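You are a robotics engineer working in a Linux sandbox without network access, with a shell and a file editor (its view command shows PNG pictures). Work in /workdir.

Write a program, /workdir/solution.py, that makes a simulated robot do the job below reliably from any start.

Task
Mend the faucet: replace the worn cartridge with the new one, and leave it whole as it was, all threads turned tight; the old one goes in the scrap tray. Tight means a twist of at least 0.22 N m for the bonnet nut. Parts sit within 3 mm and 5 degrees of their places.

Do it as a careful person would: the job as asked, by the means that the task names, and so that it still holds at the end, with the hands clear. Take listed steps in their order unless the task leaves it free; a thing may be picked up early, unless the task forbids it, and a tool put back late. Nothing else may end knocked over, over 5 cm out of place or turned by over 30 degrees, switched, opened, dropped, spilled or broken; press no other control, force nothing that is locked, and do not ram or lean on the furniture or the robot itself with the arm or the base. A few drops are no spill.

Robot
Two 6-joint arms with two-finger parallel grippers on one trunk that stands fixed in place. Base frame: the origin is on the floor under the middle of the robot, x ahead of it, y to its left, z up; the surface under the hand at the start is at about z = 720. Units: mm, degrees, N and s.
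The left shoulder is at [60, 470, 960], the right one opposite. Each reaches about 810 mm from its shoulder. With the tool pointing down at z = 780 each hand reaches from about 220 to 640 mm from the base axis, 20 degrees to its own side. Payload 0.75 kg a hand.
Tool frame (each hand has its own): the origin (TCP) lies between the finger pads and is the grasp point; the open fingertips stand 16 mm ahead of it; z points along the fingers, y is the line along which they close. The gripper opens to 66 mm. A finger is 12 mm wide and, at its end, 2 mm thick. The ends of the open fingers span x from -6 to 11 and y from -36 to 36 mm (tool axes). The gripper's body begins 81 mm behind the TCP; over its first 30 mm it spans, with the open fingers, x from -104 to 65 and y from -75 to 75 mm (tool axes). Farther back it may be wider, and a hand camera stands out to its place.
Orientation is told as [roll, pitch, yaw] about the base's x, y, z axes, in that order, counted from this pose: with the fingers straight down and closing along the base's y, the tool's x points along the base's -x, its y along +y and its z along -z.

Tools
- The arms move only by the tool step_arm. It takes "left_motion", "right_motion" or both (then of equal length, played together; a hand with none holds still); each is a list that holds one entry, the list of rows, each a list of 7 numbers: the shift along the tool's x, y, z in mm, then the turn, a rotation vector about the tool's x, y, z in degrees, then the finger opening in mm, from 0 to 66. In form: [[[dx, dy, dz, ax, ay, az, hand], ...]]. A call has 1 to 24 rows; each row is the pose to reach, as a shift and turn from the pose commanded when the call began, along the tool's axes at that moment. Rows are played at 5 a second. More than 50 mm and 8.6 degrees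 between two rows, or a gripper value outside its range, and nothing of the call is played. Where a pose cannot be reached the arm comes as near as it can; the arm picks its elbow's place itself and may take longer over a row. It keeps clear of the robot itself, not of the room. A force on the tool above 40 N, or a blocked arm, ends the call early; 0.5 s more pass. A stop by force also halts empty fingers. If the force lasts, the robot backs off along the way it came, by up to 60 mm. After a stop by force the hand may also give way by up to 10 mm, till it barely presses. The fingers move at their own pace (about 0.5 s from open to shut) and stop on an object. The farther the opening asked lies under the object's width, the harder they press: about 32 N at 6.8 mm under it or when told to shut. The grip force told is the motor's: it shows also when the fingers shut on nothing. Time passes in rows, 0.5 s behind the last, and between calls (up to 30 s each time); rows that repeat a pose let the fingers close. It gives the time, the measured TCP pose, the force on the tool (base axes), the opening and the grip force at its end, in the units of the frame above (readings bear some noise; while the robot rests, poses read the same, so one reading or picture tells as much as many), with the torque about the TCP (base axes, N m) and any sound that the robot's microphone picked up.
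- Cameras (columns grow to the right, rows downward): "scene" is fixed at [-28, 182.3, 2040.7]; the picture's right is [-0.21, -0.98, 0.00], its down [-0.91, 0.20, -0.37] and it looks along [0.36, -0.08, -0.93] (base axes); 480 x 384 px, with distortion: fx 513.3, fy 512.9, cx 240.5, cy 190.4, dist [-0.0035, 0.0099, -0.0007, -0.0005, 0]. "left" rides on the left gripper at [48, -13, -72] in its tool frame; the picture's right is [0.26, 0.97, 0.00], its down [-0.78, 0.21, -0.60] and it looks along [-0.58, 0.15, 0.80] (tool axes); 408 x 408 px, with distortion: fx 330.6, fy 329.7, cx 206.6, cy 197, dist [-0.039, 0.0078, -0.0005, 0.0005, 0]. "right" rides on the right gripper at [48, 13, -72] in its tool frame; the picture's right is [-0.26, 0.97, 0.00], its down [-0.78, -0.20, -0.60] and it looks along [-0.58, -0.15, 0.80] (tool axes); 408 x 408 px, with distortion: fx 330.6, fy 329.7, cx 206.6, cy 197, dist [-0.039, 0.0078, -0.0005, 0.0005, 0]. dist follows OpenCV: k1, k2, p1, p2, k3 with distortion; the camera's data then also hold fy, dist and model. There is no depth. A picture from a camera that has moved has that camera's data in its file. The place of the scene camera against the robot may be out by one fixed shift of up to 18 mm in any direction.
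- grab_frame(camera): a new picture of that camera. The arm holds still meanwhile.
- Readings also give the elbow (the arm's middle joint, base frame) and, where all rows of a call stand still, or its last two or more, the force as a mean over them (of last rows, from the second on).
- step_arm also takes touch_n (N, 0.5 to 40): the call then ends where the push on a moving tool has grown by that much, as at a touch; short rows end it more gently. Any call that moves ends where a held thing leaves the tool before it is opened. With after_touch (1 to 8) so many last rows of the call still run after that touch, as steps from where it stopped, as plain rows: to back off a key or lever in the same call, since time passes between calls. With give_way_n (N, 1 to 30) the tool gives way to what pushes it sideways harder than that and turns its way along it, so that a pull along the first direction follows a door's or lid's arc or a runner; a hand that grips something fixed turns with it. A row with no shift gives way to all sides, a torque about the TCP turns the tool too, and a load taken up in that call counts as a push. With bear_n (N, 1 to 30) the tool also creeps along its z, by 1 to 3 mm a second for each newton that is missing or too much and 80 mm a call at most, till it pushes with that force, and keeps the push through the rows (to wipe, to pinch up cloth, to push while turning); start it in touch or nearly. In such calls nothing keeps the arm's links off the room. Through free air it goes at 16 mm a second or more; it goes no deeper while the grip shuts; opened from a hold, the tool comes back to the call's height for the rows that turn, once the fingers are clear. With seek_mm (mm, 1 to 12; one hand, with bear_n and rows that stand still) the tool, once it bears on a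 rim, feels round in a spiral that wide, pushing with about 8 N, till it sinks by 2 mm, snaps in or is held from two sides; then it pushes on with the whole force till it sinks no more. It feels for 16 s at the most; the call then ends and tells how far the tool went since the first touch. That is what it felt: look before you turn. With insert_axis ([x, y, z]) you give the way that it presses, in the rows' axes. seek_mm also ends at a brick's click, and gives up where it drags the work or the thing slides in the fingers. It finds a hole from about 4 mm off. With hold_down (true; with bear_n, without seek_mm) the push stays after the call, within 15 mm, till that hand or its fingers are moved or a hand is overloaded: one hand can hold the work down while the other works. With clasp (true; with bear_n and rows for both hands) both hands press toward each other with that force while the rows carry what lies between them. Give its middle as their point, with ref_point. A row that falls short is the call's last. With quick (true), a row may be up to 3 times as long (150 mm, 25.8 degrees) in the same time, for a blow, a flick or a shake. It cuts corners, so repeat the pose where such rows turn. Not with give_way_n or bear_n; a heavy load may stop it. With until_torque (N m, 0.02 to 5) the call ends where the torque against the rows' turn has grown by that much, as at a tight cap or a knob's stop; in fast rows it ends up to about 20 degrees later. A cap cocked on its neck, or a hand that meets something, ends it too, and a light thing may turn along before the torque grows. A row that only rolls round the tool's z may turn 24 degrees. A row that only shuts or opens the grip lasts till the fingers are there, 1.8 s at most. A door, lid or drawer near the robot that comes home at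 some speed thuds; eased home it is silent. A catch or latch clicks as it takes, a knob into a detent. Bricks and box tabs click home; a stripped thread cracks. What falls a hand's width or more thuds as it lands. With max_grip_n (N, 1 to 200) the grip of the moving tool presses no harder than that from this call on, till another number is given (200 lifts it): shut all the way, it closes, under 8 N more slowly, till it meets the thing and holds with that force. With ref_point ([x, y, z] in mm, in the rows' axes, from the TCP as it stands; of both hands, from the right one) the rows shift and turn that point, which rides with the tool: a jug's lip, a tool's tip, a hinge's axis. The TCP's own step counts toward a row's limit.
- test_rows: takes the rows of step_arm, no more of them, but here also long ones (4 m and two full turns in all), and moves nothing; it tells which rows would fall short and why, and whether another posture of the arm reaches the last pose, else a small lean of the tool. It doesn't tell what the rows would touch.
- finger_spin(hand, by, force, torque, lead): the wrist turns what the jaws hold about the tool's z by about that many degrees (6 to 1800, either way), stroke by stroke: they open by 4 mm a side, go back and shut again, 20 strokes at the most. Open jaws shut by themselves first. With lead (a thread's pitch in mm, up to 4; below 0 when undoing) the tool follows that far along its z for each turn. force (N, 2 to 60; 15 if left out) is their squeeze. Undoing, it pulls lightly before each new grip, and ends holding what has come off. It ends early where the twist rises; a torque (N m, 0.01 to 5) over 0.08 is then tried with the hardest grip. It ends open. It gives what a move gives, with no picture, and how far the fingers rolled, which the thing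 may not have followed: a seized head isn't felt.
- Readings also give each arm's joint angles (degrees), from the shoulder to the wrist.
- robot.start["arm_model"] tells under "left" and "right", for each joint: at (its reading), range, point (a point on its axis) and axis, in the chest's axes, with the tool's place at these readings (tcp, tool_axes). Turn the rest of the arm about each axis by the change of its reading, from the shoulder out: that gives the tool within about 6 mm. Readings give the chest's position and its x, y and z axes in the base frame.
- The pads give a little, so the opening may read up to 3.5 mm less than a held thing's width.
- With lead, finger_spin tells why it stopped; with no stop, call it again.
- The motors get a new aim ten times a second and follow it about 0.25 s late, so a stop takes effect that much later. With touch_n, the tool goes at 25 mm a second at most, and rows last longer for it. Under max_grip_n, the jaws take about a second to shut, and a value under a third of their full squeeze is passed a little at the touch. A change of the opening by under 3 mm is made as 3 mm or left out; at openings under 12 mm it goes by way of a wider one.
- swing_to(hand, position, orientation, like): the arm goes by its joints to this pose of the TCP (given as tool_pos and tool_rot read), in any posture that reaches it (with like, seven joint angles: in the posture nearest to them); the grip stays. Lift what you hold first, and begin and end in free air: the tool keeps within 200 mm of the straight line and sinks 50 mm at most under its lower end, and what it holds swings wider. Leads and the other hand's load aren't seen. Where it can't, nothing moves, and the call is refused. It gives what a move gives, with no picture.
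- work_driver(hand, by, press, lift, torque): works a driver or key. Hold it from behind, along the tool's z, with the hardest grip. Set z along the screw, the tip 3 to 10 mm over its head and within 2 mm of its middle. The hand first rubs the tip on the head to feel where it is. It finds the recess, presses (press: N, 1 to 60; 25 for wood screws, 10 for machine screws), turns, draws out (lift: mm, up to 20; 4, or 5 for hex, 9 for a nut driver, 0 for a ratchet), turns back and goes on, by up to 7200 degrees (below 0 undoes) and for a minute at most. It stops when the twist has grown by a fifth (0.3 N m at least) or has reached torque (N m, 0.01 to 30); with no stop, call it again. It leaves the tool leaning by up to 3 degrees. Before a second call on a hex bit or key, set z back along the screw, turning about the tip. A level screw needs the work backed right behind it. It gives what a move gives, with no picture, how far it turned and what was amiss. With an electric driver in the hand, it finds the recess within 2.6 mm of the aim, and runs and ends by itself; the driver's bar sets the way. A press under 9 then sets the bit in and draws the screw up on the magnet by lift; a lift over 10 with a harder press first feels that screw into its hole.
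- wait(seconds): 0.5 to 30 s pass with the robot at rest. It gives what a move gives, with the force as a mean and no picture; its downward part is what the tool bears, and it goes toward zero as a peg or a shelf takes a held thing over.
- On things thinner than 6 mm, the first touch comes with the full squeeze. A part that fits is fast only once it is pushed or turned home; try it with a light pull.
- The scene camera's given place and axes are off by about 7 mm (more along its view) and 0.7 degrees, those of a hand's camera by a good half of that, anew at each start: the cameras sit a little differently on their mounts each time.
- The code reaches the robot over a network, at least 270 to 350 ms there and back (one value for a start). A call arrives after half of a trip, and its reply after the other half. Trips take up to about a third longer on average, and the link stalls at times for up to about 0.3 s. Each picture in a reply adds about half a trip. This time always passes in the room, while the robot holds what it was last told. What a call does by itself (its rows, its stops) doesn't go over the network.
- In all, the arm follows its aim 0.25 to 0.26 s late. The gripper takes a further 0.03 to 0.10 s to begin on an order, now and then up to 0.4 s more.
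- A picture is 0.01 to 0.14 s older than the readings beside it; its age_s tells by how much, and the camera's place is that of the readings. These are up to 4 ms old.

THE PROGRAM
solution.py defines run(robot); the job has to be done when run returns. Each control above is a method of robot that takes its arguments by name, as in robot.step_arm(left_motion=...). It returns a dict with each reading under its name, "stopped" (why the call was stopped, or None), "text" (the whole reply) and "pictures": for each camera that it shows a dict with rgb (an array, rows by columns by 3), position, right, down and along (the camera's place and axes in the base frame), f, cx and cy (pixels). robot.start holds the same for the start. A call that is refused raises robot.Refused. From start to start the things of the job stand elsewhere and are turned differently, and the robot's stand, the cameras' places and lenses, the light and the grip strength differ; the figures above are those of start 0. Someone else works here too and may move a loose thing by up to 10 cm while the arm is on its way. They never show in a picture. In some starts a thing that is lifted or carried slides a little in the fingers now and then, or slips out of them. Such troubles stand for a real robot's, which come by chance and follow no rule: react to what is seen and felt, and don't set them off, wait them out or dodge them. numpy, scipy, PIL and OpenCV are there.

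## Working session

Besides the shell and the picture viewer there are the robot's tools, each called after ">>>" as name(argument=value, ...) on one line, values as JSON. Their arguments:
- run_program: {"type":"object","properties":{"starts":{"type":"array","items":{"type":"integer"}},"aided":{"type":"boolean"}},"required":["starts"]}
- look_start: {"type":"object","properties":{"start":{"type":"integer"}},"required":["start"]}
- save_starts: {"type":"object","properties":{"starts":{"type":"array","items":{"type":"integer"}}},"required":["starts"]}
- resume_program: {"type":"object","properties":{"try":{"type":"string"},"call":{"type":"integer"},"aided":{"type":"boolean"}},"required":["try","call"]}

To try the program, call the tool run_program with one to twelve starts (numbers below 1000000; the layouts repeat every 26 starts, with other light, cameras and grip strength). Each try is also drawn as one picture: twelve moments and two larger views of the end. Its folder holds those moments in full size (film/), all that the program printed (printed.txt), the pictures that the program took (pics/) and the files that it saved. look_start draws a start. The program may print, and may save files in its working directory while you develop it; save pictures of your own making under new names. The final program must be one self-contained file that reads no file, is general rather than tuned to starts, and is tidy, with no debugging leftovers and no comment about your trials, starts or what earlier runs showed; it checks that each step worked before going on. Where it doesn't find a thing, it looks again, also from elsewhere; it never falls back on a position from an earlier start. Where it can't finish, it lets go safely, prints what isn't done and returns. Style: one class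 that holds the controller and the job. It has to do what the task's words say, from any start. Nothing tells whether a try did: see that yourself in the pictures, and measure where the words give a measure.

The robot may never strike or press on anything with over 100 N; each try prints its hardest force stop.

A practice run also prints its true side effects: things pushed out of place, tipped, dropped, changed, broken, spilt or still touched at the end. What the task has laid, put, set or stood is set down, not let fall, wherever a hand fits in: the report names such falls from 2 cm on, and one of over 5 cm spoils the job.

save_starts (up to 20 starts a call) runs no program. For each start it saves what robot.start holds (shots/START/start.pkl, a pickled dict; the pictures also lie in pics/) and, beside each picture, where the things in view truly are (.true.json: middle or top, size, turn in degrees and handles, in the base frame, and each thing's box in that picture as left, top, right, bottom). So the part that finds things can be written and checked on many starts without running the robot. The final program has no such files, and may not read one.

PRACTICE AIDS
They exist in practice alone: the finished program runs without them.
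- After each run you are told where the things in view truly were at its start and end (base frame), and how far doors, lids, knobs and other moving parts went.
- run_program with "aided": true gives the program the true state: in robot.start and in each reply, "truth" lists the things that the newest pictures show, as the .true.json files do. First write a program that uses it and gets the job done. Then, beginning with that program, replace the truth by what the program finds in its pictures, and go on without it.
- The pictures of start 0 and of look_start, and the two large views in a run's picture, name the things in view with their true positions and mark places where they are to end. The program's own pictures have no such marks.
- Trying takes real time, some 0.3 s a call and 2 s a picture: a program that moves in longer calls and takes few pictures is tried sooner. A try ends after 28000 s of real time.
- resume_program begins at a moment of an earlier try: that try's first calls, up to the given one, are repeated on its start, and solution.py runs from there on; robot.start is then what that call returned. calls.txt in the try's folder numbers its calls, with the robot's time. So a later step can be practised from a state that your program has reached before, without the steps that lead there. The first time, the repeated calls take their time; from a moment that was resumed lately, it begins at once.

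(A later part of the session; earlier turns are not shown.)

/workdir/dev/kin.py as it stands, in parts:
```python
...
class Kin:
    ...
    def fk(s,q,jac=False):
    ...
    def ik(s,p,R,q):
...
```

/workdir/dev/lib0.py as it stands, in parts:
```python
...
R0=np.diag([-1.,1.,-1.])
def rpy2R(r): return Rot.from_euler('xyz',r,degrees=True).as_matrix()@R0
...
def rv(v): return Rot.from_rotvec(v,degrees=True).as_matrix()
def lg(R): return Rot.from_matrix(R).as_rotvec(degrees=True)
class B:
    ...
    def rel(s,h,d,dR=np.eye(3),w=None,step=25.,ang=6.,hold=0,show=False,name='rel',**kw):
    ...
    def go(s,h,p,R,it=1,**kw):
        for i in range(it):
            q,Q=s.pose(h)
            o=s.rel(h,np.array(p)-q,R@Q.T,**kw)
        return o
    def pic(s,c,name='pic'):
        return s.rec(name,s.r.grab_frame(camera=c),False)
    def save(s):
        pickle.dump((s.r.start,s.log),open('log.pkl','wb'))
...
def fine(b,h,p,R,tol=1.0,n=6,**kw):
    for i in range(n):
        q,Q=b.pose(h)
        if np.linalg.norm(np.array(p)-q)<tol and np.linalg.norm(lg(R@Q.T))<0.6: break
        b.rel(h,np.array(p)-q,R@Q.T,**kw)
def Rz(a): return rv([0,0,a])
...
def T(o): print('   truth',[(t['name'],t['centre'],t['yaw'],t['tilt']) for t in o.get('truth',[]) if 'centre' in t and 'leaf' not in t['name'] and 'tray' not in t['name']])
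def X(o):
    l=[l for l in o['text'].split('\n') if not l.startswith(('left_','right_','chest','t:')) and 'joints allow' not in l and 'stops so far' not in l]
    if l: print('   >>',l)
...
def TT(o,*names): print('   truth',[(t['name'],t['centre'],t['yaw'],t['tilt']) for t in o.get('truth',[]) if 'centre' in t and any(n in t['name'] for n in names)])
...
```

View /workdir/v/t.png

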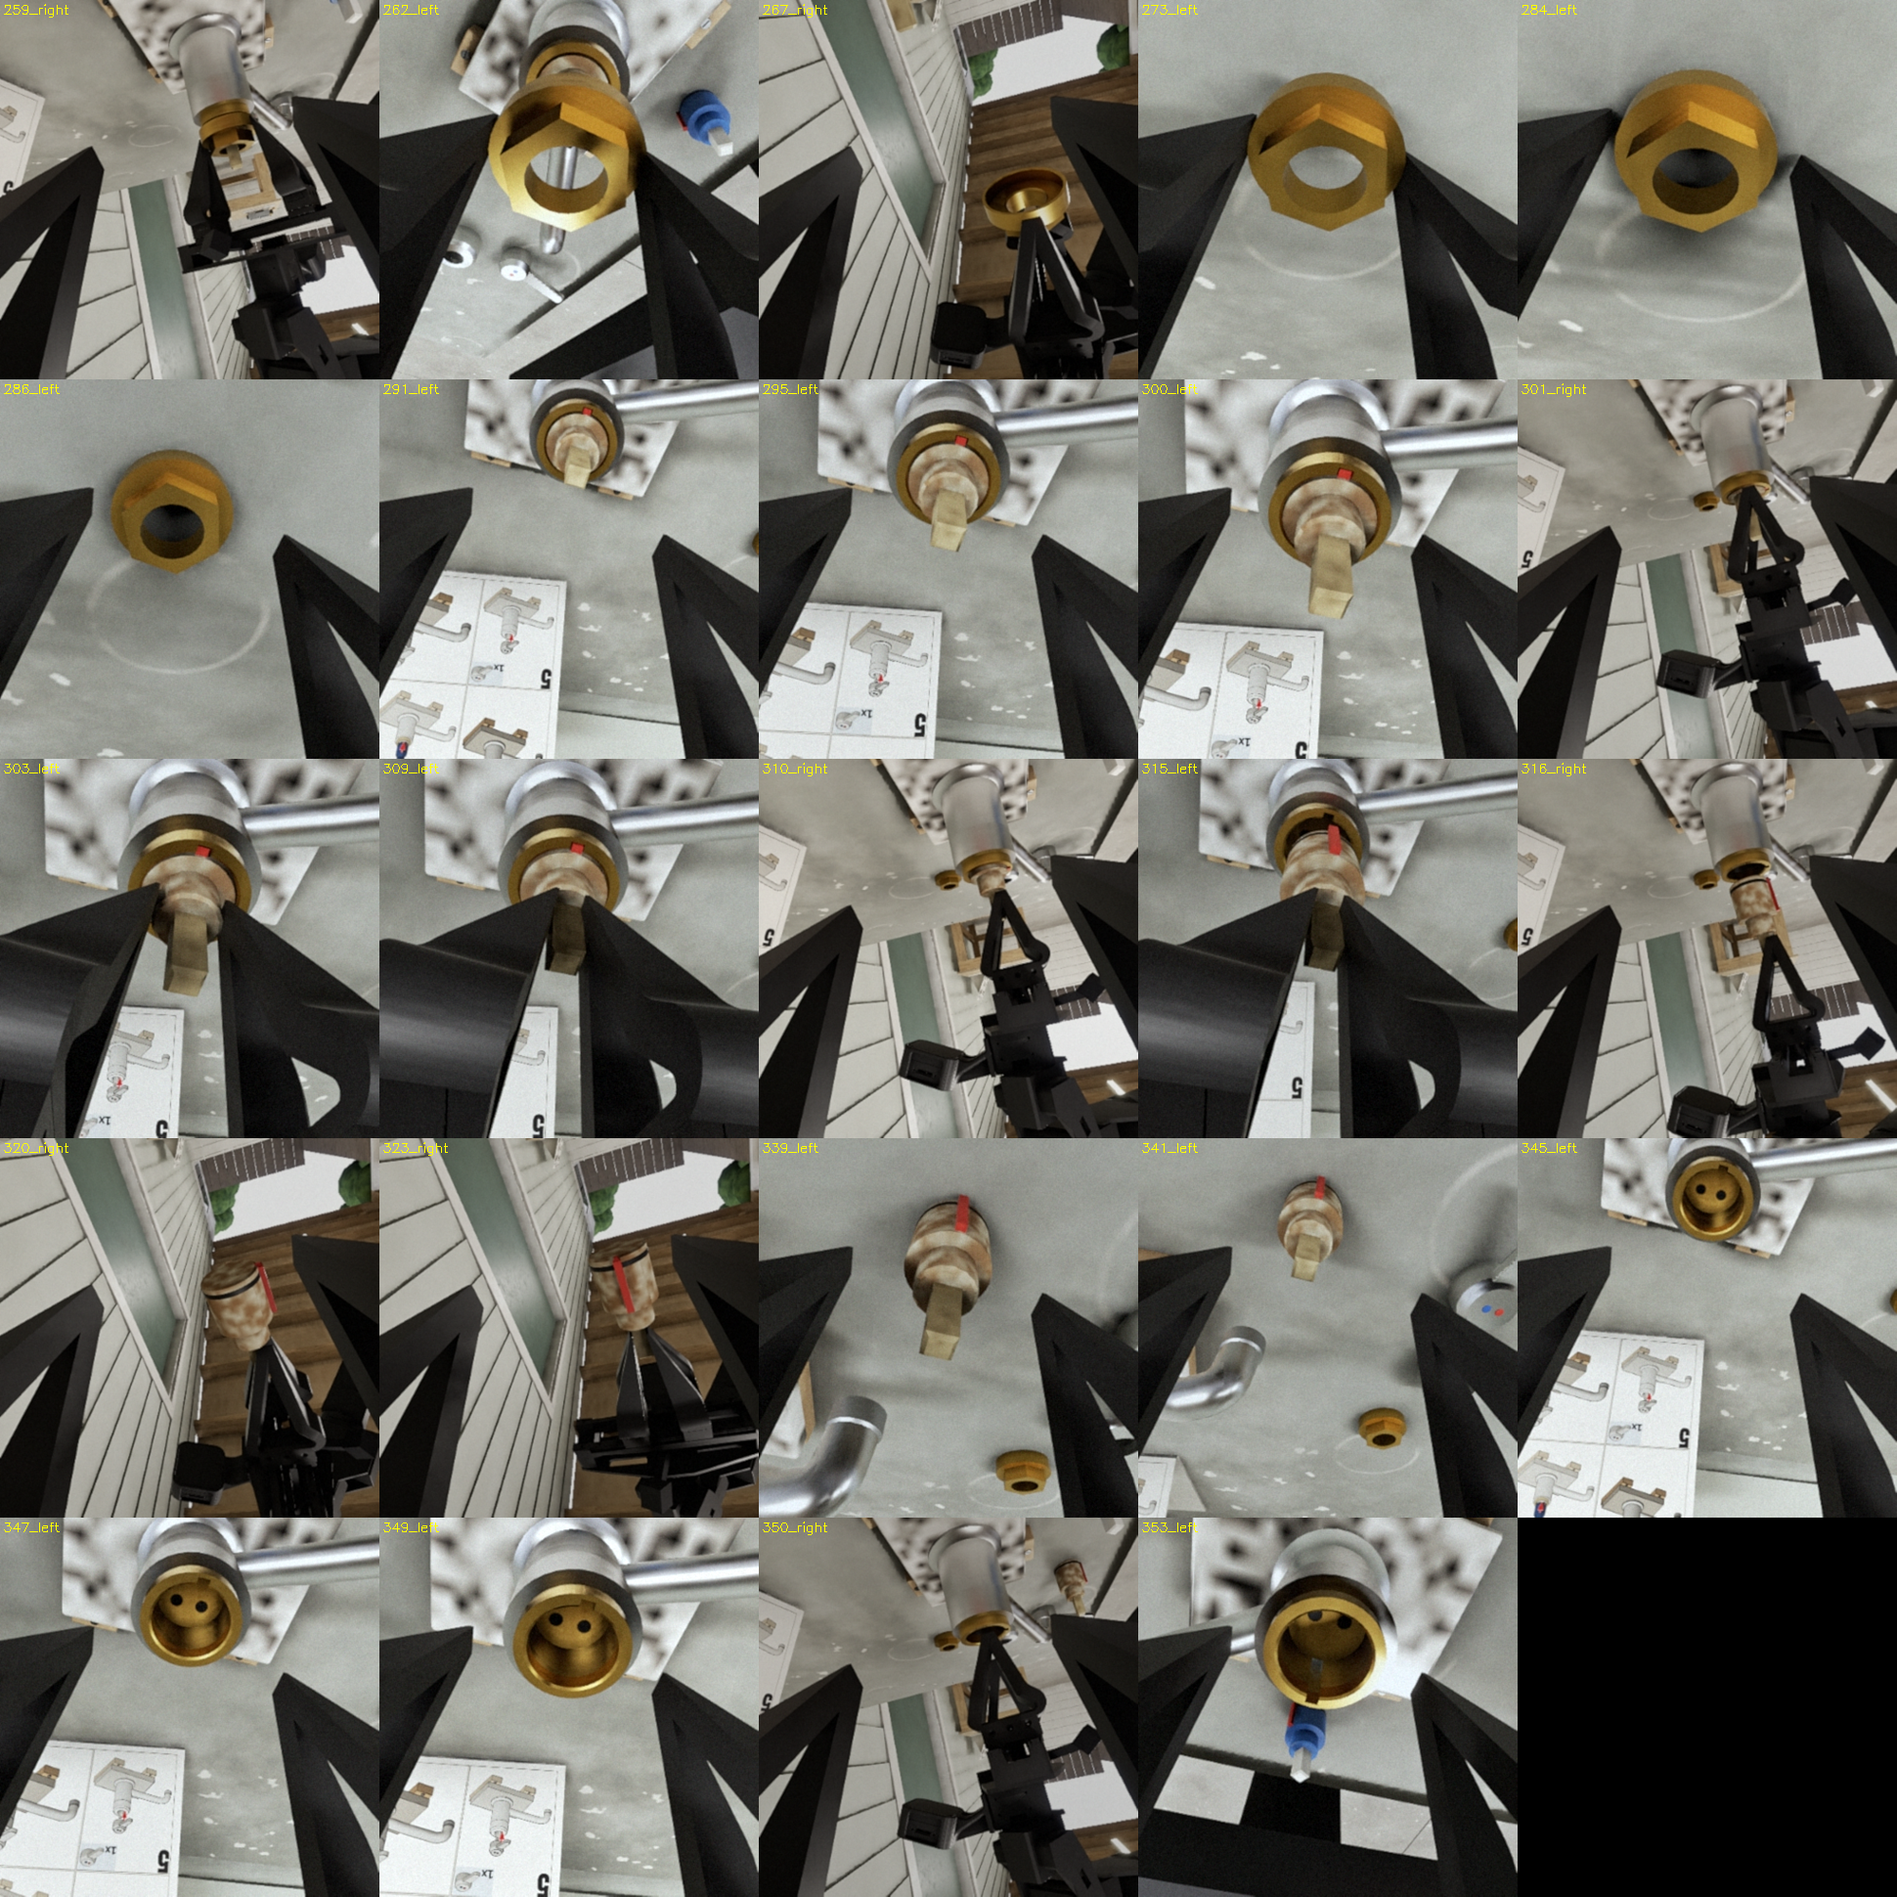

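```bash
cd /workdir; cat >> dev/lib0.py <<'EOF'
def tp(b,name):
    for t in b.last.get('truth',[]):
        if name in t['name'] and 'centre' in t: return np.array(t['centre']),t['yaw'],t['tilt']
EOF
cat > dev/e8.py <<'EOF'
import sys; sys.path.insert(0,'/workdir/dev')
from lib0 import *
def run(robot):
    b=B(robot)
    b.last=robot.wait(seconds=0.5)
    try:
        F=np.array([420,53,0.])
        b.rel('left',[0,0,60])
        C=np.array([294,38,0.]); R=Rz(-125)@R0
        b.go('left',C+[0,0,930],R); b.rel('left',[0,0,0],w=40)
        fine(b,'left',C+[0,0,830],R,n=2); b.pic('left')
        fine(b,'left',C+[0,0,789],R,n=4); b.pic('left')
        b.rel('left',[0,0,0],w=0,hold=4); TT(b.pic('left'),'new')
        b.rel('left',[0,0,40]);b.go('left',C+[0,0,950],R); TT(b.pic('left'),'new')
        b.go('left',F+[0,0,950],D);fine(b,'left',F+[0,0,926],D,n=4); b.pic('left'); TT(b.pic('right'),'new')
    finally:
        b.save()
EOF
cp dev/e8.py solution.py; tail -1 runs/009_start4/calls.txt
```

```text
307 398.4 s step_arm
```

>>> resume_program(try="009_start4", call=307, aided=true)

```text
start 4: the program ran to its end; ended at 432 s after 24 calls; force stops 1, the hardest at 40 N; side effects: faucet cartridge is still touched; picture: runs/010_start4/film.png
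truly, at the start (base frame, mm): new cartridge middle [295.0, 37.0, 758.0], turned 145.0 degrees; trim dome middle [420.0, 50.0, 856.0], turned -90.0 degrees; faucet lever middle [389.0, 50.0, 892.0], turned -90.0 degrees; scrap tray top [410.0, -240.0, 724.0], turned -90.0 degrees; scrap tray middle [410.0, -240.0, 734.0], turned -90.0 degrees
truly, at the end (base frame, mm): new cartridge middle [417.0, 49.0, 895.0], turned -89.0 degrees; bonnet nut middle [501.0, 329.0, 731.0], turned -133.0 degrees; trim dome middle [397.0, 354.0, 736.0], turned -86.0 degrees; faucet lever middle [287.0, 339.0, 739.0], turned -93.0 degrees; worn cartridge middle [290.0, 208.0, 759.0], turned -92.0 degrees; scrap tray top [410.0, -240.0, 724.0], turned -90.0 degrees; scrap tray middle [410.0, -240.0, 734.0], turned -90.0 degrees; faucet leaflet middle [770.0, -88.0, 853.0], turned -80.0 degrees
rel left t 401.2 p [418.4, 55.3, 913.8] r [2.2, 1.7, 0.1] F [-4.0, 3.4, -6.0] M [-0.18, -0.19, 0.0] w 65.7 0.0 stop None
rel left t 406.2 p [297.4, 37.8, 933.0] r [0.8, 0.4, -124.3] F [8.2, -14.0, 1.6] M [0.29, 0.07, 0.03] w 65.7 0.0 stop None
rel left t 407.4 p [296.0, 37.1, 933.2] r [0.7, 0.2, -124.7] F [5.4, -7.9, -1.8] M [-0.12, -0.19, 0.02] w 39.7 0.0 stop None
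rel left t 409.3 p [297.0, 32.8, 849.7] r [1.8, -0.8, -125.3] F [2.5, -3.4, 3.7] M [0.28, 0.04, -0.03] w 39.7 0.0 stop None
rel left t 410.3 p [293.8, 37.4, 831.0] r [0.4, -0.4, -125.1] F [1.7, -3.4, 4.0] M [0.24, 0.13, -0.09] w 39.7 0.1 stop None
rel left t 411.9 p [293.5, 39.3, 789.3] r [-0.3, 0.0, -125.0] F [0.1, -2.3, 4.3] M [0.26, 0.09, 0.01] w 39.7 0.0 stop None
rel left t 412.9 p [294.3, 40.4, 786.4] r [-0.4, 0.4, -125.0] F [-2.6, 4.1, 3.2] M [0.09, 0.14, 0.04] w 39.7 0.0 stop None
rel left t 414.0 p [294.5, 39.0, 786.2] r [-0.1, 0.1, -125.0] F [0.1, 0.1, 2.3] M [0.27, 0.06, -0.04] w 39.7 0.2 stop None
rel left t 415.0 p [294.0, 38.7, 786.1] r [0.0, 0.1, -125.1] F [-2.0, 4.0, 0.5] M [-0.19, -0.2, -0.06] w 39.7 0.1 stop None
rel left t 417.5 p [293.9, 37.4, 788.3] r [0.1, -0.1, -125.0] F [-2.3, 4.1, 1.2] M [-0.23, -0.17, -0.03] w 9.0 31.2 stop None
   truth [('new cartridge', [296.0, 36.0, 759.0], 144.0, 2)]
rel left t 419.2 p [289.8, 43.8, 808.7] r [-2.0, 1.0, -125.1] F [-1.1, 2.7, -6.3] M [-0.15, -0.15, -0.07] w 9.0 31.8 stop None
rel left t 421.3 p [292.0, 38.6, 949.1] r [-0.2, 0.1, -124.7] F [0.0, -0.1, -6.6] M [-0.12, -0.07, -0.03] w 9.0 31.0 stop None
   truth [('new cartridge', [296.0, 38.0, 921.0], 146.0, 2)]
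rel left t 427.0 p [419.4, 50.2, 972.0] r [-2.1, -1.1, -0.5] F [-14.2, 15.5, -5.3] M [-0.13, -0.22, -0.04] w 9.0 30.7 stop None
rel left t 428.2 p [419.2, 52.3, 932.0] r [-0.8, -0.1, 0.2] F [3.2, -3.8, 4.0] M [0.17, 0.22, -0.04] w 9.0 31.2 stop None
rel left t 429.2 p [419.3, 54.6, 921.0] r [0.6, 0.4, 0.2] F [-13.6, 15.8, -3.6] M [-0.24, -0.16, 0.02] w 9.0 31.0 stop None
rel left t 430.3 p [420.6, 53.4, 924.7] r [0.3, 0.1, 0.2] F [-13.8, 14.9, -4.6] M [-0.18, -0.22, 0.08] w 9.0 30.9 stop None
rel left t 431.3 p [420.7, 53.3, 924.9] r [0.3, 0.1, -0.1] F [-5.4, 5.9, -1.3] M [0.23, 0.06, 0.02] w 9.0 31.0 stop None
   truth [('new cartridge', [417.0, 49.0, 895.0], -89.0, 4)]
```

```bash
cd /workdir; cat > dev/e9.py <<'EOF'
import sys; sys.path.insert(0,'/workdir/dev')
from lib0 import *
def run(robot):
    b=B(robot); b.w['left']=0
    b.last=robot.wait(seconds=0.5)
    try:
        F=np.array([420,53,0.])
        for r in ([3,0,0],[-3,0,0],[0,3,0],[0,-3,0]):
            fine(b,'left',F+[0,0,930],rv(r)@D,n=2); TT(b.last,'new'); b.pic('left')
        fine(b,'left',F+[2,0,925],D,n=3);TT(b.pic('left'),'new')
        for i in range(12):
            b.rel('left',[0,0,-6],step=3); TT(b.last,'new')
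            if b.last['left_ft_force'][2]>25: break
        b.pic('left'); b.pic('right')
    finally:
        b.save()
EOF
cp dev/e9.py solution.py; tail -1 runs/010_start4/calls.txt
```

```text
331 432.1 s grab_frame
```

>>> resume_program(try="010_start4", call=331, aided=true)

```text
start 4: the program ran to its end; ended at 456 s after 25 calls; force stops 0; side effects: faucet cartridge is still touched; picture: runs/011_start4/film.png
truly, at the start (base frame, mm): new cartridge middle [295.0, 37.0, 758.0], turned 145.0 degrees; trim dome middle [420.0, 50.0, 856.0], turned -90.0 degrees; faucet lever middle [389.0, 50.0, 892.0], turned -90.0 degrees; scrap tray top [410.0, -240.0, 724.0], turned -90.0 degrees; scrap tray middle [410.0, -240.0, 734.0], turned -90.0 degrees
truly, at the end (base frame, mm): new cartridge middle [421.0, 48.0, 887.0], turned -90.0 degrees; bonnet nut middle [501.0, 329.0, 731.0], turned -133.0 degrees; trim dome middle [397.0, 354.0, 736.0], turned -86.0 degrees; faucet lever middle [287.0, 339.0, 739.0], turned -93.0 degrees; worn cartridge middle [290.0, 208.0, 759.0], turned -92.0 degrees; scrap tray top [410.0, -240.0, 724.0], turned -90.0 degrees; scrap tray middle [410.0, -240.0, 734.0], turned -90.0 degrees; faucet leaflet middle [770.0, -88.0, 853.0], turned -80.0 degrees
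rtridge', [416.0, 50.0, 900.0], -89.0, 5)]
rel left t 437.3 p [420.2, 53.6, 912.5] r [-0.8, 0.7, 0.0] F [14.4, -15.2, 3.8] M [0.48, 0.17, -0.01] w 9.0 31.2 stop None
rel left t 438.3 p [420.4, 54.9, 913.0] r [-2.1, 1.1, 0.1] F [21.1, -21.7, -5.9] M [0.35, -0.01, -0.05] w 9.0 30.9 stop None
   truth [('new cartridge', [416.0, 50.0, 883.0], -89.0, 3)]
rel left t 439.8 p [420.0, 53.3, 952.2] r [-2.2, 1.3, -0.3] F [-8.0, 10.0, -5.9] M [-0.13, -0.19, 0.0] w 9.0 31.1 stop None
rel left t 440.8 p [419.0, 52.7, 942.8] r [-1.0, 2.3, -0.3] F [-9.5, 10.8, -2.0] M [-0.02, 0.09, -0.05] w 9.0 30.7 stop None
   truth [('new cartridge', [414.0, 48.0, 913.0], -89.0, 2)]
rel left t 442.3 p [419.6, 51.7, 913.9] r [1.4, -1.3, 0.3] F [12.4, -15.7, 4.0] M [0.18, 0.27, 0.01] w 9.0 30.9 stop None
rel left t 443.3 p [421.5, 52.5, 926.2] r [0.3, -3.2, 0.1] F [14.5, -17.2, 1.5] M [0.12, 0.2, 0.04] w 9.0 30.4 stop None
   truth [('new cartridge', [420.0, 48.0, 897.0], -89.0, 8)]
rel left t 444.7 p [419.5, 53.1, 938.2] r [-0.9, -1.0, -0.3] F [-10.3, 11.5, -5.4] M [-0.15, -0.2, 0.0] w 9.0 30.3 stop None
rel left t 445.8 p [421.3, 52.3, 931.4] r [-0.5, -0.4, -0.2] F [-13.7, 16.0, -4.5] M [-0.19, -0.22, -0.01] w 9.0 30.7 stop None
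rel left t 446.8 p [422.6, 52.9, 928.0] r [-0.3, 0.0, 0.0] F [-3.9, 4.3, 0.8] M [0.15, 0.1, -0.01] w 9.0 31.6 stop None
   truth [('new cartridge', [419.0, 49.0, 898.0], -89.0, 4)]
rel left t 448.4 p [423.1, 52.5, 922.6] r [-0.4, -0.2, 0.1] F [2.6, -4.4, 3.6] M [0.25, 0.13, -0.04] w 9.0 30.8 stop None
   truth [('new cartridge', [420.0, 48.0, 893.0], -89.0, 4)]
rel left t 449.7 p [423.4, 52.2, 918.3] r [-0.5, -0.2, 0.1] F [3.2, -3.4, 4.2] M [0.24, 0.13, -0.03] w 9.0 31.1 stop None
   truth [('new cartridge', [420.0, 48.0, 889.0], -89.0, 4)]
rel left t 451.1 p [423.7, 52.5, 916.3] r [-0.5, -0.3, 0.1] F [7.5, -8.9, 16.0] M [0.37, 0.3, -0.04] w 9.0 31.3 stop None
   truth [('new cartridge', [420.0, 48.0, 887.0], -89.0, 4)]
rel left t 452.3 p [424.0, 52.2, 916.4] r [-0.8, -0.5, 0.2] F [4.5, -3.7, 20.5] M [0.51, 0.48, 0.01] w 9.0 31.5 stop None
   truth [('new cartridge', [420.0, 48.0, 887.0], -89.0, 4)]
rel left t 453.6 p [424.4, 52.3, 916.2] r [-1.2, -0.9, 0.2] F [3.5, -2.5, 22.5] M [0.55, 0.49, -0.03] w 9.0 31.0 stop None
   truth [('new cartridge', [420.0, 48.0, 887.0], -89.0, 4)]
rel left t 454.8 p [425.3, 52.7, 916.2] r [-1.7, -1.3, 0.3] F [2.7, -2.7, 26.5] M [0.56, 0.49, -0.02] w 9.1 30.7 stop None
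   truth [('new cartridge', [421.0, 48.0, 887.0], -90.0, 3)]
```

```bash
cd /workdir; cat > dev/e10.py <<'EOF'
import sys; sys.path.insert(0,'/workdir/dev')
from lib0 import *
def run(robot):
    b=B(robot); b.w['left']=0
    b.last=robot.wait(seconds=0.5)
    try:
        b.rel('left',[0,0,14],step=5); TT(b.last,'new')
        for i in range(2):
            t0=time.time()
            b.rel('left',[0,0,0],hold=5,bear_n=15,seek_mm=6); TT(b.last,'new'); print(time.time()-t0)
        b.pic('left'); b.pic('right')
    finally:
        b.save()
EOF
cp dev/e10.py solution.py; tail -1 runs/011_start4/calls.txt
```

```text
356 455.5 s grab_frame
```

>>> resume_program(try="011_start4", call=356, aided=true)

```text
start 4: the program ran to its end; ended at 491 s after 6 calls; force stops 0; side effects: faucet cartridge is still touched; picture: runs/012_start4/film.png
truly, at the start (base frame, mm): new cartridge middle [295.0, 37.0, 758.0], turned 145.0 degrees; trim dome middle [420.0, 50.0, 856.0], turned -90.0 degrees; faucet lever middle [389.0, 50.0, 892.0], turned -90.0 degrees; scrap tray top [410.0, -240.0, 724.0], turned -90.0 degrees; scrap tray middle [410.0, -240.0, 734.0], turned -90.0 degrees
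truly, at the end (base frame, mm): new cartridge middle [416.0, 51.0, 873.0], turned -90.0 degrees; bonnet nut middle [501.0, 329.0, 731.0], turned -133.0 degrees; trim dome middle [397.0, 354.0, 736.0], turned -86.0 degrees; faucet lever middle [287.0, 339.0, 739.0], turned -93.0 degrees; worn cartridge middle [290.0, 208.0, 759.0], turned -92.0 degrees; scrap tray top [410.0, -240.0, 724.0], turned -90.0 degrees; scrap tray middle [410.0, -240.0, 734.0], turned -90.0 degrees; faucet leaflet middle [770.0, -88.0, 853.0], turned -80.0 degrees
rel left t 458.4 p [425.7, 53.1, 916.3] r [-1.2, -0.9, 0.3] F [-11.1, 14.9, 6.4] M [-0.24, -0.2, -0.02] w 9.0 31.1 stop None
   truth [('new cartridge', [422.0, 49.0, 887.0], -89.0, 3)]
rel left t 473.0 p [421.4, 51.4, 906.8] r [1.4, -0.7, 0.4] F [11.9, -14.1, 7.8] M [0.54, 0.25, 0.04] w 9.0 31.0 stop stopped in row 6 (left hand): it sank and bears again, or is held from two sides; the commanded pose is now the measured one
   >> ['the left tool went since the first touch: [-4.2, -2.0, -9.4]', 'stopped in row 6 (left hand): it sank and bears again, or is held from two sides; the commanded pose is now the measured one']
   truth [('new cartridge', [417.0, 48.0, 878.0], -89.0, 4)]
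14.091766595840454
rel left t 490.2 p [419.1, 55.9, 901.8] r [-1.0, -2.7, -0.4] F [-8.9, 10.2, 11.4] M [-0.16, -0.27, 0.06] w 9.0 31.4 stop None
   >> ['the left tool went since the first touch: [-2.5, 4.3, -4.6]']
   truth [('new cartridge', [416.0, 51.0, 873.0], -90.0, 5)]
16.437864303588867
```

```bash
cd /workdir; cat > dev/e11.py <<'EOF'
import sys; sys.path.insert(0,'/workdir/dev')
from lib0 import *
from kin import *
def run(robot):
    rng=np.random.default_rng(1); data=[]
    for h,poses in (('left',([400,80,960],[300,300,800])),('right',([330,-300,850],))):
        K=Kin(robot.start,h)
        if h=='left': robot.swing_to(hand='right',position=[300,-300,1000],orientation=[0,0,0])
        for P in poses:
            if P[2]<900: robot.swing_to(hand=h,position=[P[0],P[1],980],orientation=[0,0,0])
            o=robot.swing_to(hand=h,position=P,orientation=[0,0,0]); X(o)
            qc,_=K.ik(np.array(P,float),D,np.array(o[h+'_joint angles'])[J]); q0=qc.copy()
            data.append((h,'swing',qc,o))
            for s in (.5,.5,1,2,4,8):
                data.append((h,'wait',qc,robot.wait(seconds=s)))
            for i in range(36):
                amp=(2.5,1,.4)[i%3]
                qn=np.clip(qc+rng.normal(size=6)*amp*[.5,.6,1,1,1,1],q0-3,q0+3)
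                p,R=K.fk(qc);p2,R2=K.fk(qn)
                d=R.T@(p2-p);a=lg(R.T@R2)
                n=3
                rows=[[*map(float,d*k/n),*map(float,a*k/n),66.] for k in range(1,n+1)]
                o=robot.step_arm(**{h+'_motion':[rows]}); X(o); qc=qn
                data.append((h,'step',qc,o))
                if i%4==3: data.append((h,'wait',qc,robot.wait(seconds=1)))
    pickle.dump((robot.start,data),open('log.pkl','wb'))
EOF
cp dev/e11.py solution.py
```

```text
(no output)
```

>>> run_program(starts=[4,9])

```text
start 4: the program ran to its end; ended at 276 s after 159 calls; force stops 0; side effects: none; picture: runs/013_start4/film.png
truly, at the start (base frame, mm): new cartridge middle [295.0, 37.0, 758.0], turned 145.0 degrees; trim dome middle [420.0, 50.0, 856.0], turned -90.0 degrees; faucet lever middle [389.0, 50.0, 892.0], turned -90.0 degrees; scrap tray top [410.0, -240.0, 724.0], turned -90.0 degrees; scrap tray middle [410.0, -240.0, 734.0], turned -90.0 degrees
truly, at the end (base frame, mm): new cartridge middle [295.0, 37.0, 758.0], turned 145.0 degrees; trim dome middle [420.0, 50.0, 856.0], turned -90.0 degrees; faucet lever middle [389.0, 50.0, 892.0], turned -90.0 degrees; scrap tray top [410.0, -240.0, 724.0], turned -90.0 degrees; scrap tray middle [410.0, -240.0, 734.0], turned -90.0 degrees

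start 9: the program ran to its end; ended at 288 s after 159 calls; force stops 0; side effects: none; picture: runs/013_start9/film.png
truly, at the start (base frame, mm): new cartridge middle [329.0, -97.0, 758.0], turned -73.0 degrees; trim dome middle [420.0, 50.0, 856.0], turned -90.0 degrees; faucet lever middle [389.0, 50.0, 892.0], turned -90.0 degrees; scrap tray top [468.0, -92.0, 724.0], turned 178.0 degrees; scrap tray middle [468.0, -92.0, 734.0], turned 178.0 degrees
truly, at the end (base frame, mm): new cartridge middle [329.0, -97.0, 758.0], turned -73.0 degrees; trim dome middle [420.0, 50.0, 856.0], turned -90.0 degrees; faucet lever middle [389.0, 50.0, 892.0], turned -90.0 degrees; scrap tray top [468.0, -92.0, 724.0], turned 178.0 degrees; scrap tray middle [468.0, -92.0, 734.0], turned 178.0 degrees
```

```bash
cd /workdir; cat > dev/a1.py <<'EOF'
import sys; sys.path.insert(0,'dev')
from kin import *; from lib0 import *
np.set_printoptions(precision=2,suppress=True,linewidth=220,floatmode='fixed',sign=' ')
for run in ('013_start4','013_start9'):
    st,data=pickle.load(open(f'runs/{run}/log.pkl','rb'))
    prev=None;k=0
    for h,kind,qc,o in data:
        K=Kin(st,h); q=np.array(o[h+'_joint angles'])[J]
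        q,_=K.ik(np.array(o[h+'_tool_pos']),rpy2R(o[h+'_tool_rot']),q)
        p,R,Jm=K.fk(q,True)
        tau=Jm[:3].T@np.array(o[h+'_ft_force'])*180/np.pi/1000+Jm[3:].T@np.array(o[h+'_moment'])
        if kind=='swing': k=0
        k+=1
        if k<(24 if run=='013_start4' and h=='left' and qc[1]>30 else 8) and (k in(1,2,4,7) or k>7 or (run=='013_start4' and qc[1]>30)): print(h[0],kind.ljust(5),'e',qc-q,'dq',(q-prev) if prev is not None else q*0,'tau',tau)
        prev=q
EOF
python3 dev/a1.py
```

```text
l swing e [-0.26  0.17 -1.53 -0.00  0.30 -0.15] dq [ 0.00  0.00  0.00  0.00  0.00  0.00] tau [-0.10  1.25  4.32  0.05  3.39  0.05]
l wait  e [-0.26 -0.20 -1.04  0.07  0.24 -0.16] dq [-0.00  0.38 -0.50 -0.08  0.06  0.01] tau [ 0.59  1.85  4.20  0.27  2.81  0.03]
l wait  e [-0.22 -0.19 -1.04  0.01  0.31 -0.12] dq [-0.03 -0.02  0.01  0.07 -0.07 -0.04] tau [ 0.19  1.62  4.29  0.16  3.03  0.06]
l wait  e [-0.20 -0.25 -0.91  0.01  0.24 -0.10] dq [-0.02  0.07 -0.13 -0.00  0.07 -0.02] tau [ 0.31  1.02  3.47  0.16  2.62  0.04]
l wait  e [-0.18 -0.33 -0.70  0.01  0.11 -0.07] dq [-0.03  0.08 -0.21 -0.00  0.13 -0.03] tau [ 0.55  1.19  2.82  0.30  1.92  0.04]
l wait  e [-0.16 -0.36 -0.69  0.08  0.19 -0.17] dq [-0.01  0.03 -0.01 -0.07 -0.08  0.09] tau [-0.04  0.11  1.50 -0.00  1.30  0.03]
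l wait  e [-0.09 -0.49 -0.62  0.01  0.20 -0.08] dq [-0.08  0.14 -0.06  0.07 -0.01 -0.08] tau [ 0.23 -0.20  0.89  0.15  0.91  0.05]
l step  e [ 0.21 -0.47  0.08 -0.21 -0.13  0.20] dq [ 0.14  1.21  0.12 -2.78  2.59  0.84] tau [-0.46 -0.43  1.14 -0.06  1.13  0.00]
l step  e [-0.21 -0.40  0.26  0.22 -0.03  0.19] dq [ 0.15  0.28  0.19 -0.13 -0.07  0.56] tau [ 0.82 -1.78 -1.45  0.25 -0.38 -0.02]
l step  e [-0.28 -0.44 -0.36  0.35  0.06  0.06] dq [-0.08  0.00  0.42  0.10 -0.08  0.01] tau [ 0.21 -1.62 -1.93 -0.03 -0.78 -0.03]
l step  e [-0.15 -0.81 -0.38 -0.24  0.00  0.37] dq [-1.11 -0.02  0.04  0.06  0.75  1.14] tau [-0.11  0.75  2.13  0.07  1.35 -0.01]
l wait  e [-0.12 -0.85 -0.28 -0.17 -0.13  0.40] dq [-0.03  0.04 -0.10 -0.07  0.14 -0.03] tau [-0.23  0.75  2.08 -0.00  1.34 -0.01]
l step  e [-0.12 -2.01 -0.39 -0.04 -0.07  0.13] dq [-1.35  0.03 -0.07 -0.13 -0.07  0.27] tau [ 0.31  1.16  0.24  0.20 -0.55 -0.03]
l step  e [ 0.04 -2.30 -0.37  0.32 -0.18 -0.09] dq [ 0.26  0.02 -0.17  0.45  0.11  0.22] tau [-0.09  2.56  2.42 -0.03  0.65  0.01]
l step  e [-0.17 -2.85 -0.04 -0.01 -0.46 -0.26] dq [-0.44 -1.92  0.09  0.60 -2.78 -1.54] tau [ 0.39  0.33 -2.31  0.06 -2.14  0.02]
l step  e [-0.10 -2.70 -0.22  0.02 -0.04 -0.27] dq [-0.10 -0.43  0.08  0.07 -0.38 -0.50] tau [-0.11  0.38 -2.89 -0.02 -2.72  0.04]
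l wait  e [-0.09 -2.69 -0.15  0.02 -0.11 -0.25] dq [-0.02 -0.01 -0.06 -0.00  0.07 -0.02] tau [-0.24  0.70 -2.37 -0.02 -2.41  0.04]
l step  e [ 0.01 -2.34 -0.19 -0.31  0.08 -0.06] dq [ 0.02 -0.14  0.17  0.00  0.10 -0.39] tau [ 0.23  0.73 -1.04  0.14 -1.45  0.02]
l step  e [ 0.15 -2.57  0.42 -0.11 -0.50 -0.30] dq [ 0.97  0.02  1.24 -0.24 -2.54 -0.54] tau [-0.11 -1.25 -4.57 -0.04 -3.33  0.06]
l step  e [ 0.03 -2.34 -0.60  0.01 -0.15 -0.12] dq [ 0.14 -0.08  0.04 -0.93 -0.15 -0.65] tau [-0.40  2.51  1.53 -0.02  0.09  0.07]
l step  e [ 0.00 -2.07 -1.10  0.13  0.38 -0.20] dq [ 0.07 -0.08 -0.17 -0.02 -0.04 -0.03] tau [-0.04  2.48  2.05  0.15  0.38  0.03]
l wait  e [-0.04 -2.06 -0.98  0.13  0.40 -0.24] dq [ 0.04 -0.01 -0.12 -0.01 -0.01  0.04] tau [-0.09  2.30  1.81  0.13  0.29  0.03]
l step  e [-0.27 -0.95 -0.20  0.22 -0.27 -0.35] dq [-0.78  0.01 -0.15  2.16 -0.16 -2.11] tau [ 0.37 -0.84 -0.56  0.06  0.08  0.01]
l swing e [-0.12  0.01  0.28 -0.20 -0.45 -0.07] dq [-13.35 -22.19  72.63  -2.68 -49.79 -12.20] tau [ 0.06 -1.42 -1.56  0.12 -0.24  0.07]
l wait  e [-0.12  0.02  0.13 -0.20 -0.31 -0.06] dq [-0.01 -0.01  0.15  0.00 -0.14 -0.01] tau [-0.07 -1.45 -1.33  0.04 -0.04  0.05]
l wait  e [-0.08 -0.08  0.04 -0.16 -0.26 -0.05] dq [-0.03  0.08  0.02 -0.04  0.03  0.00] tau [ 0.12 -0.90 -0.81  0.16  0.06  0.08]
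l wait  e [-0.00 -0.25 -0.17 -0.21 -0.10  0.07] dq [-0.06  0.07  0.08  0.10 -0.07 -0.14] tau [-0.35 -0.78 -0.09 -0.08  0.28  0.05]
r swing e [ 0.00 -0.10  0.39  0.08 -0.57  0.05] dq [-0.24 -6.69 -7.11 -2.06 11.34 -3.27] tau [-0.19 -1.51 -1.98 -0.12 -0.41 -0.01]
r wait  e [ 0.02 -0.18  0.17  0.08 -0.27  0.06] dq [-0.01  0.08  0.22 -0.00 -0.30 -0.01] tau [-0.01 -1.45 -1.49 -0.10 -0.10 -0.03]
r wait  e [-0.04 -0.25  0.14  0.13 -0.31 -0.02] dq [ 0.09  0.04 -0.00 -0.11  0.02  0.16] tau [ 0.44 -1.19 -0.94  0.13  0.13 -0.03]
r wait  e [ 0.04 -0.40 -0.12  0.03 -0.20  0.03] dq [-0.05  0.05  0.12  0.07 -0.08 -0.09] tau [ 0.14 -0.26  0.34 -0.00  0.38 -0.02]
l swing e [-0.12 -0.02 -1.31 -0.17 -0.00 -0.10] dq [ 0.00  0.00  0.00  0.00  0.00  0.00] tau [ 0.56  1.89  4.90  0.27  3.66  0.03]
l wait  e [-0.02 -0.21 -0.98 -0.22  0.07 -0.00] dq [-0.10  0.19 -0.33  0.05 -0.08 -0.10] tau [ 0.16  1.72  4.57  0.09  3.36 -0.01]
l wait  e [-0.03 -0.33 -0.74 -0.14  0.02 -0.02] dq [ 0.03  0.05 -0.10 -0.07 -0.01  0.03] tau [-0.14  0.56  2.66 -0.01  2.26  0.04]
l wait  e [ 0.01 -0.54 -0.59 -0.13  0.21 -0.08] dq [ 0.01  0.16 -0.14  0.00 -0.02  0.01] tau [-0.03  0.30  1.17  0.03  0.92  0.01]
l swing e [-0.04  0.05  0.33 -0.33 -0.49  0.03] dq [-13.40 -22.35  72.62  -2.49 -50.17 -12.37] tau [ 0.22 -1.63 -2.03  0.24 -0.41  0.09]
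l wait  e [-0.06 -0.05  0.25 -0.20 -0.36 -0.11] dq [ 0.03  0.11  0.08 -0.14 -0.13  0.13] tau [ 0.03 -1.49 -1.91  0.15 -0.40  0.09]
l wait  e [-0.04 -0.10  0.09 -0.16 -0.30 -0.12] dq [ 0.03  0.01  0.12 -0.14 -0.07  0.14] tau [-0.27 -1.31 -1.08  0.02  0.00  0.11]
l wait  e [ 0.09 -0.27 -0.04 -0.17 -0.35  0.03] dq [-0.05  0.06  0.03 -0.04  0.05 -0.01] tau [ 0.16 -0.68 -0.01  0.14  0.33  0.04]
r swing e [ 0.05  0.09  0.26  0.11 -0.40 -0.12] dq [-0.29 -6.71 -7.00 -1.83 10.90 -3.50] tau [ 0.12 -1.42 -1.34 -0.02 -0.03 -0.03]
r wait  e [ 0.03  0.04  0.02  0.11 -0.11 -0.14] dq [ 0.02  0.05  0.24 -0.00 -0.29  0.02] tau [-0.07 -1.16 -1.13 -0.15  0.04 -0.03]
r wait  e [-0.00 -0.02 -0.02  0.16 -0.15 -0.21] dq [ 0.06  0.02  0.02 -0.11  0.01  0.13] tau [ 0.00 -1.25 -0.75 -0.08  0.26 -0.04]
r wait  e [-0.01 -0.24 -0.20  0.05 -0.06 -0.14] dq [ 0.05  0.12 -0.01 -0.04  0.03  0.08] tau [ 0.07 -0.50 -0.17  0.01  0.18 -0.01]
```

```bash
cd /workdir; cat > dev/a2.py <<'EOF'
import sys; sys.path.insert(0,'dev')
from kin import *; from lib0 import *
np.set_printoptions(precision=2,suppress=True,linewidth=220,floatmode='fixed',sign=' ')
for run in ('013_start4','013_start9'):
    st,data=pickle.load(open(f'runs/{run}/log.pkl','rb'))
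    segs=[]
    for h,kind,qc,o in data:
        K=Kin(st,h); q=np.array(o[h+'_joint angles'])[J]
        q,_=K.ik(np.array(o[h+'_tool_pos']),rpy2R(o[h+'_tool_rot']),q)
        if kind=='swing': segs.append([])
        segs[-1].append((kind,qc,q))
    for s in segs:
        print(run,s[0][1], 'rest e',s[6][1]-s[6][2])
        for j in range(6):
            up=[s[i][1][j]-s[i][2][j] for i in range(7,len(s)) if s[i][2][j]-s[i-1][2][j]>.3]
            dn=[s[i][1][j]-s[i][2][j] for i in range(7,len(s)) if s[i][2][j]-s[i-1][2][j]<-.3]
            if j in(1,2,4) and run=='013_start4': print('  j',j,'plus',np.array(up),'\n      minus',np.array(dn))
            else: print('  j',j,'plus %.2f+-%.2f minus %.2f+-%.2f'%(np.mean(up),np.std(up),np.mean(dn),np.std(dn)))
EOF
python3 dev/a2.py 2>/dev/null
```

```text
013_start4 [ 48.91  34.19  58.66   0.03  87.17  48.87] rest e [-0.09 -0.49 -0.62  0.01  0.20 -0.08]
  j 0 plus 0.13+-0.06 minus -0.19+-0.08
  j 1 plus [-0.47] 
      minus [-2.85 -2.70]
  j 2 plus [-0.36  0.42 -0.01  0.20 -0.13  0.25] 
      minus [-0.85 -0.77 -0.51 -0.70 -0.58 -1.03 -0.54]
  j 3 plus 0.13+-0.19 minus -0.12+-0.14
  j 4 plus [-0.13  0.00  0.15 -0.05  0.26 -0.21] 
      minus [-0.46 -0.04 -0.50 -0.21 -0.07 -0.51 -0.20  0.11 -0.35 -0.27  0.01]
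  j 5 plus 0.21+-0.11 minus -0.21+-0.17
013_start4 [  35.31   11.41  132.55    0.04   36.07   35.23] rest e [-0.00 -0.25 -0.17 -0.21 -0.10  0.07]
  j 0 plus 0.34+-0.10 minus -0.07+-0.16
  j 1 plus [-0.12 -0.03 -0.17 -0.05] 
      minus [-1.91]
  j 2 plus [ 0.31  0.15  0.40] 
      minus [-0.50 -0.58 -0.71]
  j 3 plus -0.03+-0.29 minus -0.29+-0.15
  j 4 plus [ 0.19  0.24 -0.01  0.41 -0.06  0.07  0.28  0.04  0.43] 
      minus [-0.19 -0.47 -0.29 -0.36 -0.34 -0.43 -0.31 -0.18 -0.16]
  j 5 plus 0.30+-0.42 minus 0.08+-0.23
013_start4 [  32.18    7.07  124.90    0.03   48.07   32.11] rest e [ 0.04 -0.40 -0.12  0.03 -0.20  0.03]
  j 0 plus 0.08+-0.13 minus -0.12+-0.11
  j 1 plus [-0.14 -0.19 -0.28 -0.09] 
      minus [-1.48 -1.69 -1.88]
  j 2 plus [ 0.13 -0.12  0.07  0.17  0.06  0.24] 
      minus [-0.59 -0.77 -0.55 -0.97 -0.99 -0.84 -0.77 -0.93]
  j 3 plus 0.14+-0.16 minus -0.12+-0.11
  j 4 plus [ 0.21  0.43  0.08  0.18  0.31  0.16  0.54  0.12  0.15] 
      minus [-0.41 -0.28  0.28 -0.13 -0.20 -0.25 -0.04]
  j 5 plus 0.10+-0.29 minus -0.06+-0.15
013_start9 [ 48.91  34.19  58.66   0.03  87.18  48.86] rest e [ 0.01 -0.54 -0.59 -0.13  0.21 -0.08]
  j 0 plus 0.08+-0.04 minus -0.07+-0.04
  j 1 plus -0.38+-0.13 minus -2.84+-0.00
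  j 2 plus 0.06+-0.33 minus -0.81+-0.24
  j 3 plus 0.17+-0.10 minus -0.16+-0.15
  j 4 plus 0.26+-0.22 minus -0.24+-0.15
  j 5 plus 0.14+-0.11 minus -0.22+-0.13
013_start9 [  35.30   11.39  132.53    0.04   36.10   35.22] rest e [ 0.09 -0.27 -0.04 -0.17 -0.35  0.03]
  j 0 plus 0.13+-0.14 minus -0.10+-0.15
  j 1 plus 0.06+-0.07 minus -1.95+-0.00
  j 2 plus 0.22+-0.19 minus -0.66+-0.20
  j 3 plus 0.20+-0.25 minus -0.05+-0.18
  j 4 plus 0.18+-0.21 minus -0.25+-0.24
  j 5 plus 0.06+-0.38 minus 0.00+-0.40
013_start9 [  32.19    7.07  124.90    0.02   48.07   32.13] rest e [-0.01 -0.24 -0.20  0.05 -0.06 -0.14]
  j 0 plus 0.20+-0.11 minus -0.13+-0.10
  j 1 plus -0.01+-0.12 minus -2.00+-0.13
  j 2 plus -0.03+-0.08 minus -0.75+-0.18
  j 3 plus 0.16+-0.12 minus -0.10+-0.11
  j 4 plus 0.33+-0.18 minus -0.15+-0.20
  j 5 plus 0.23+-0.21 minus -0.24+-0.13
```

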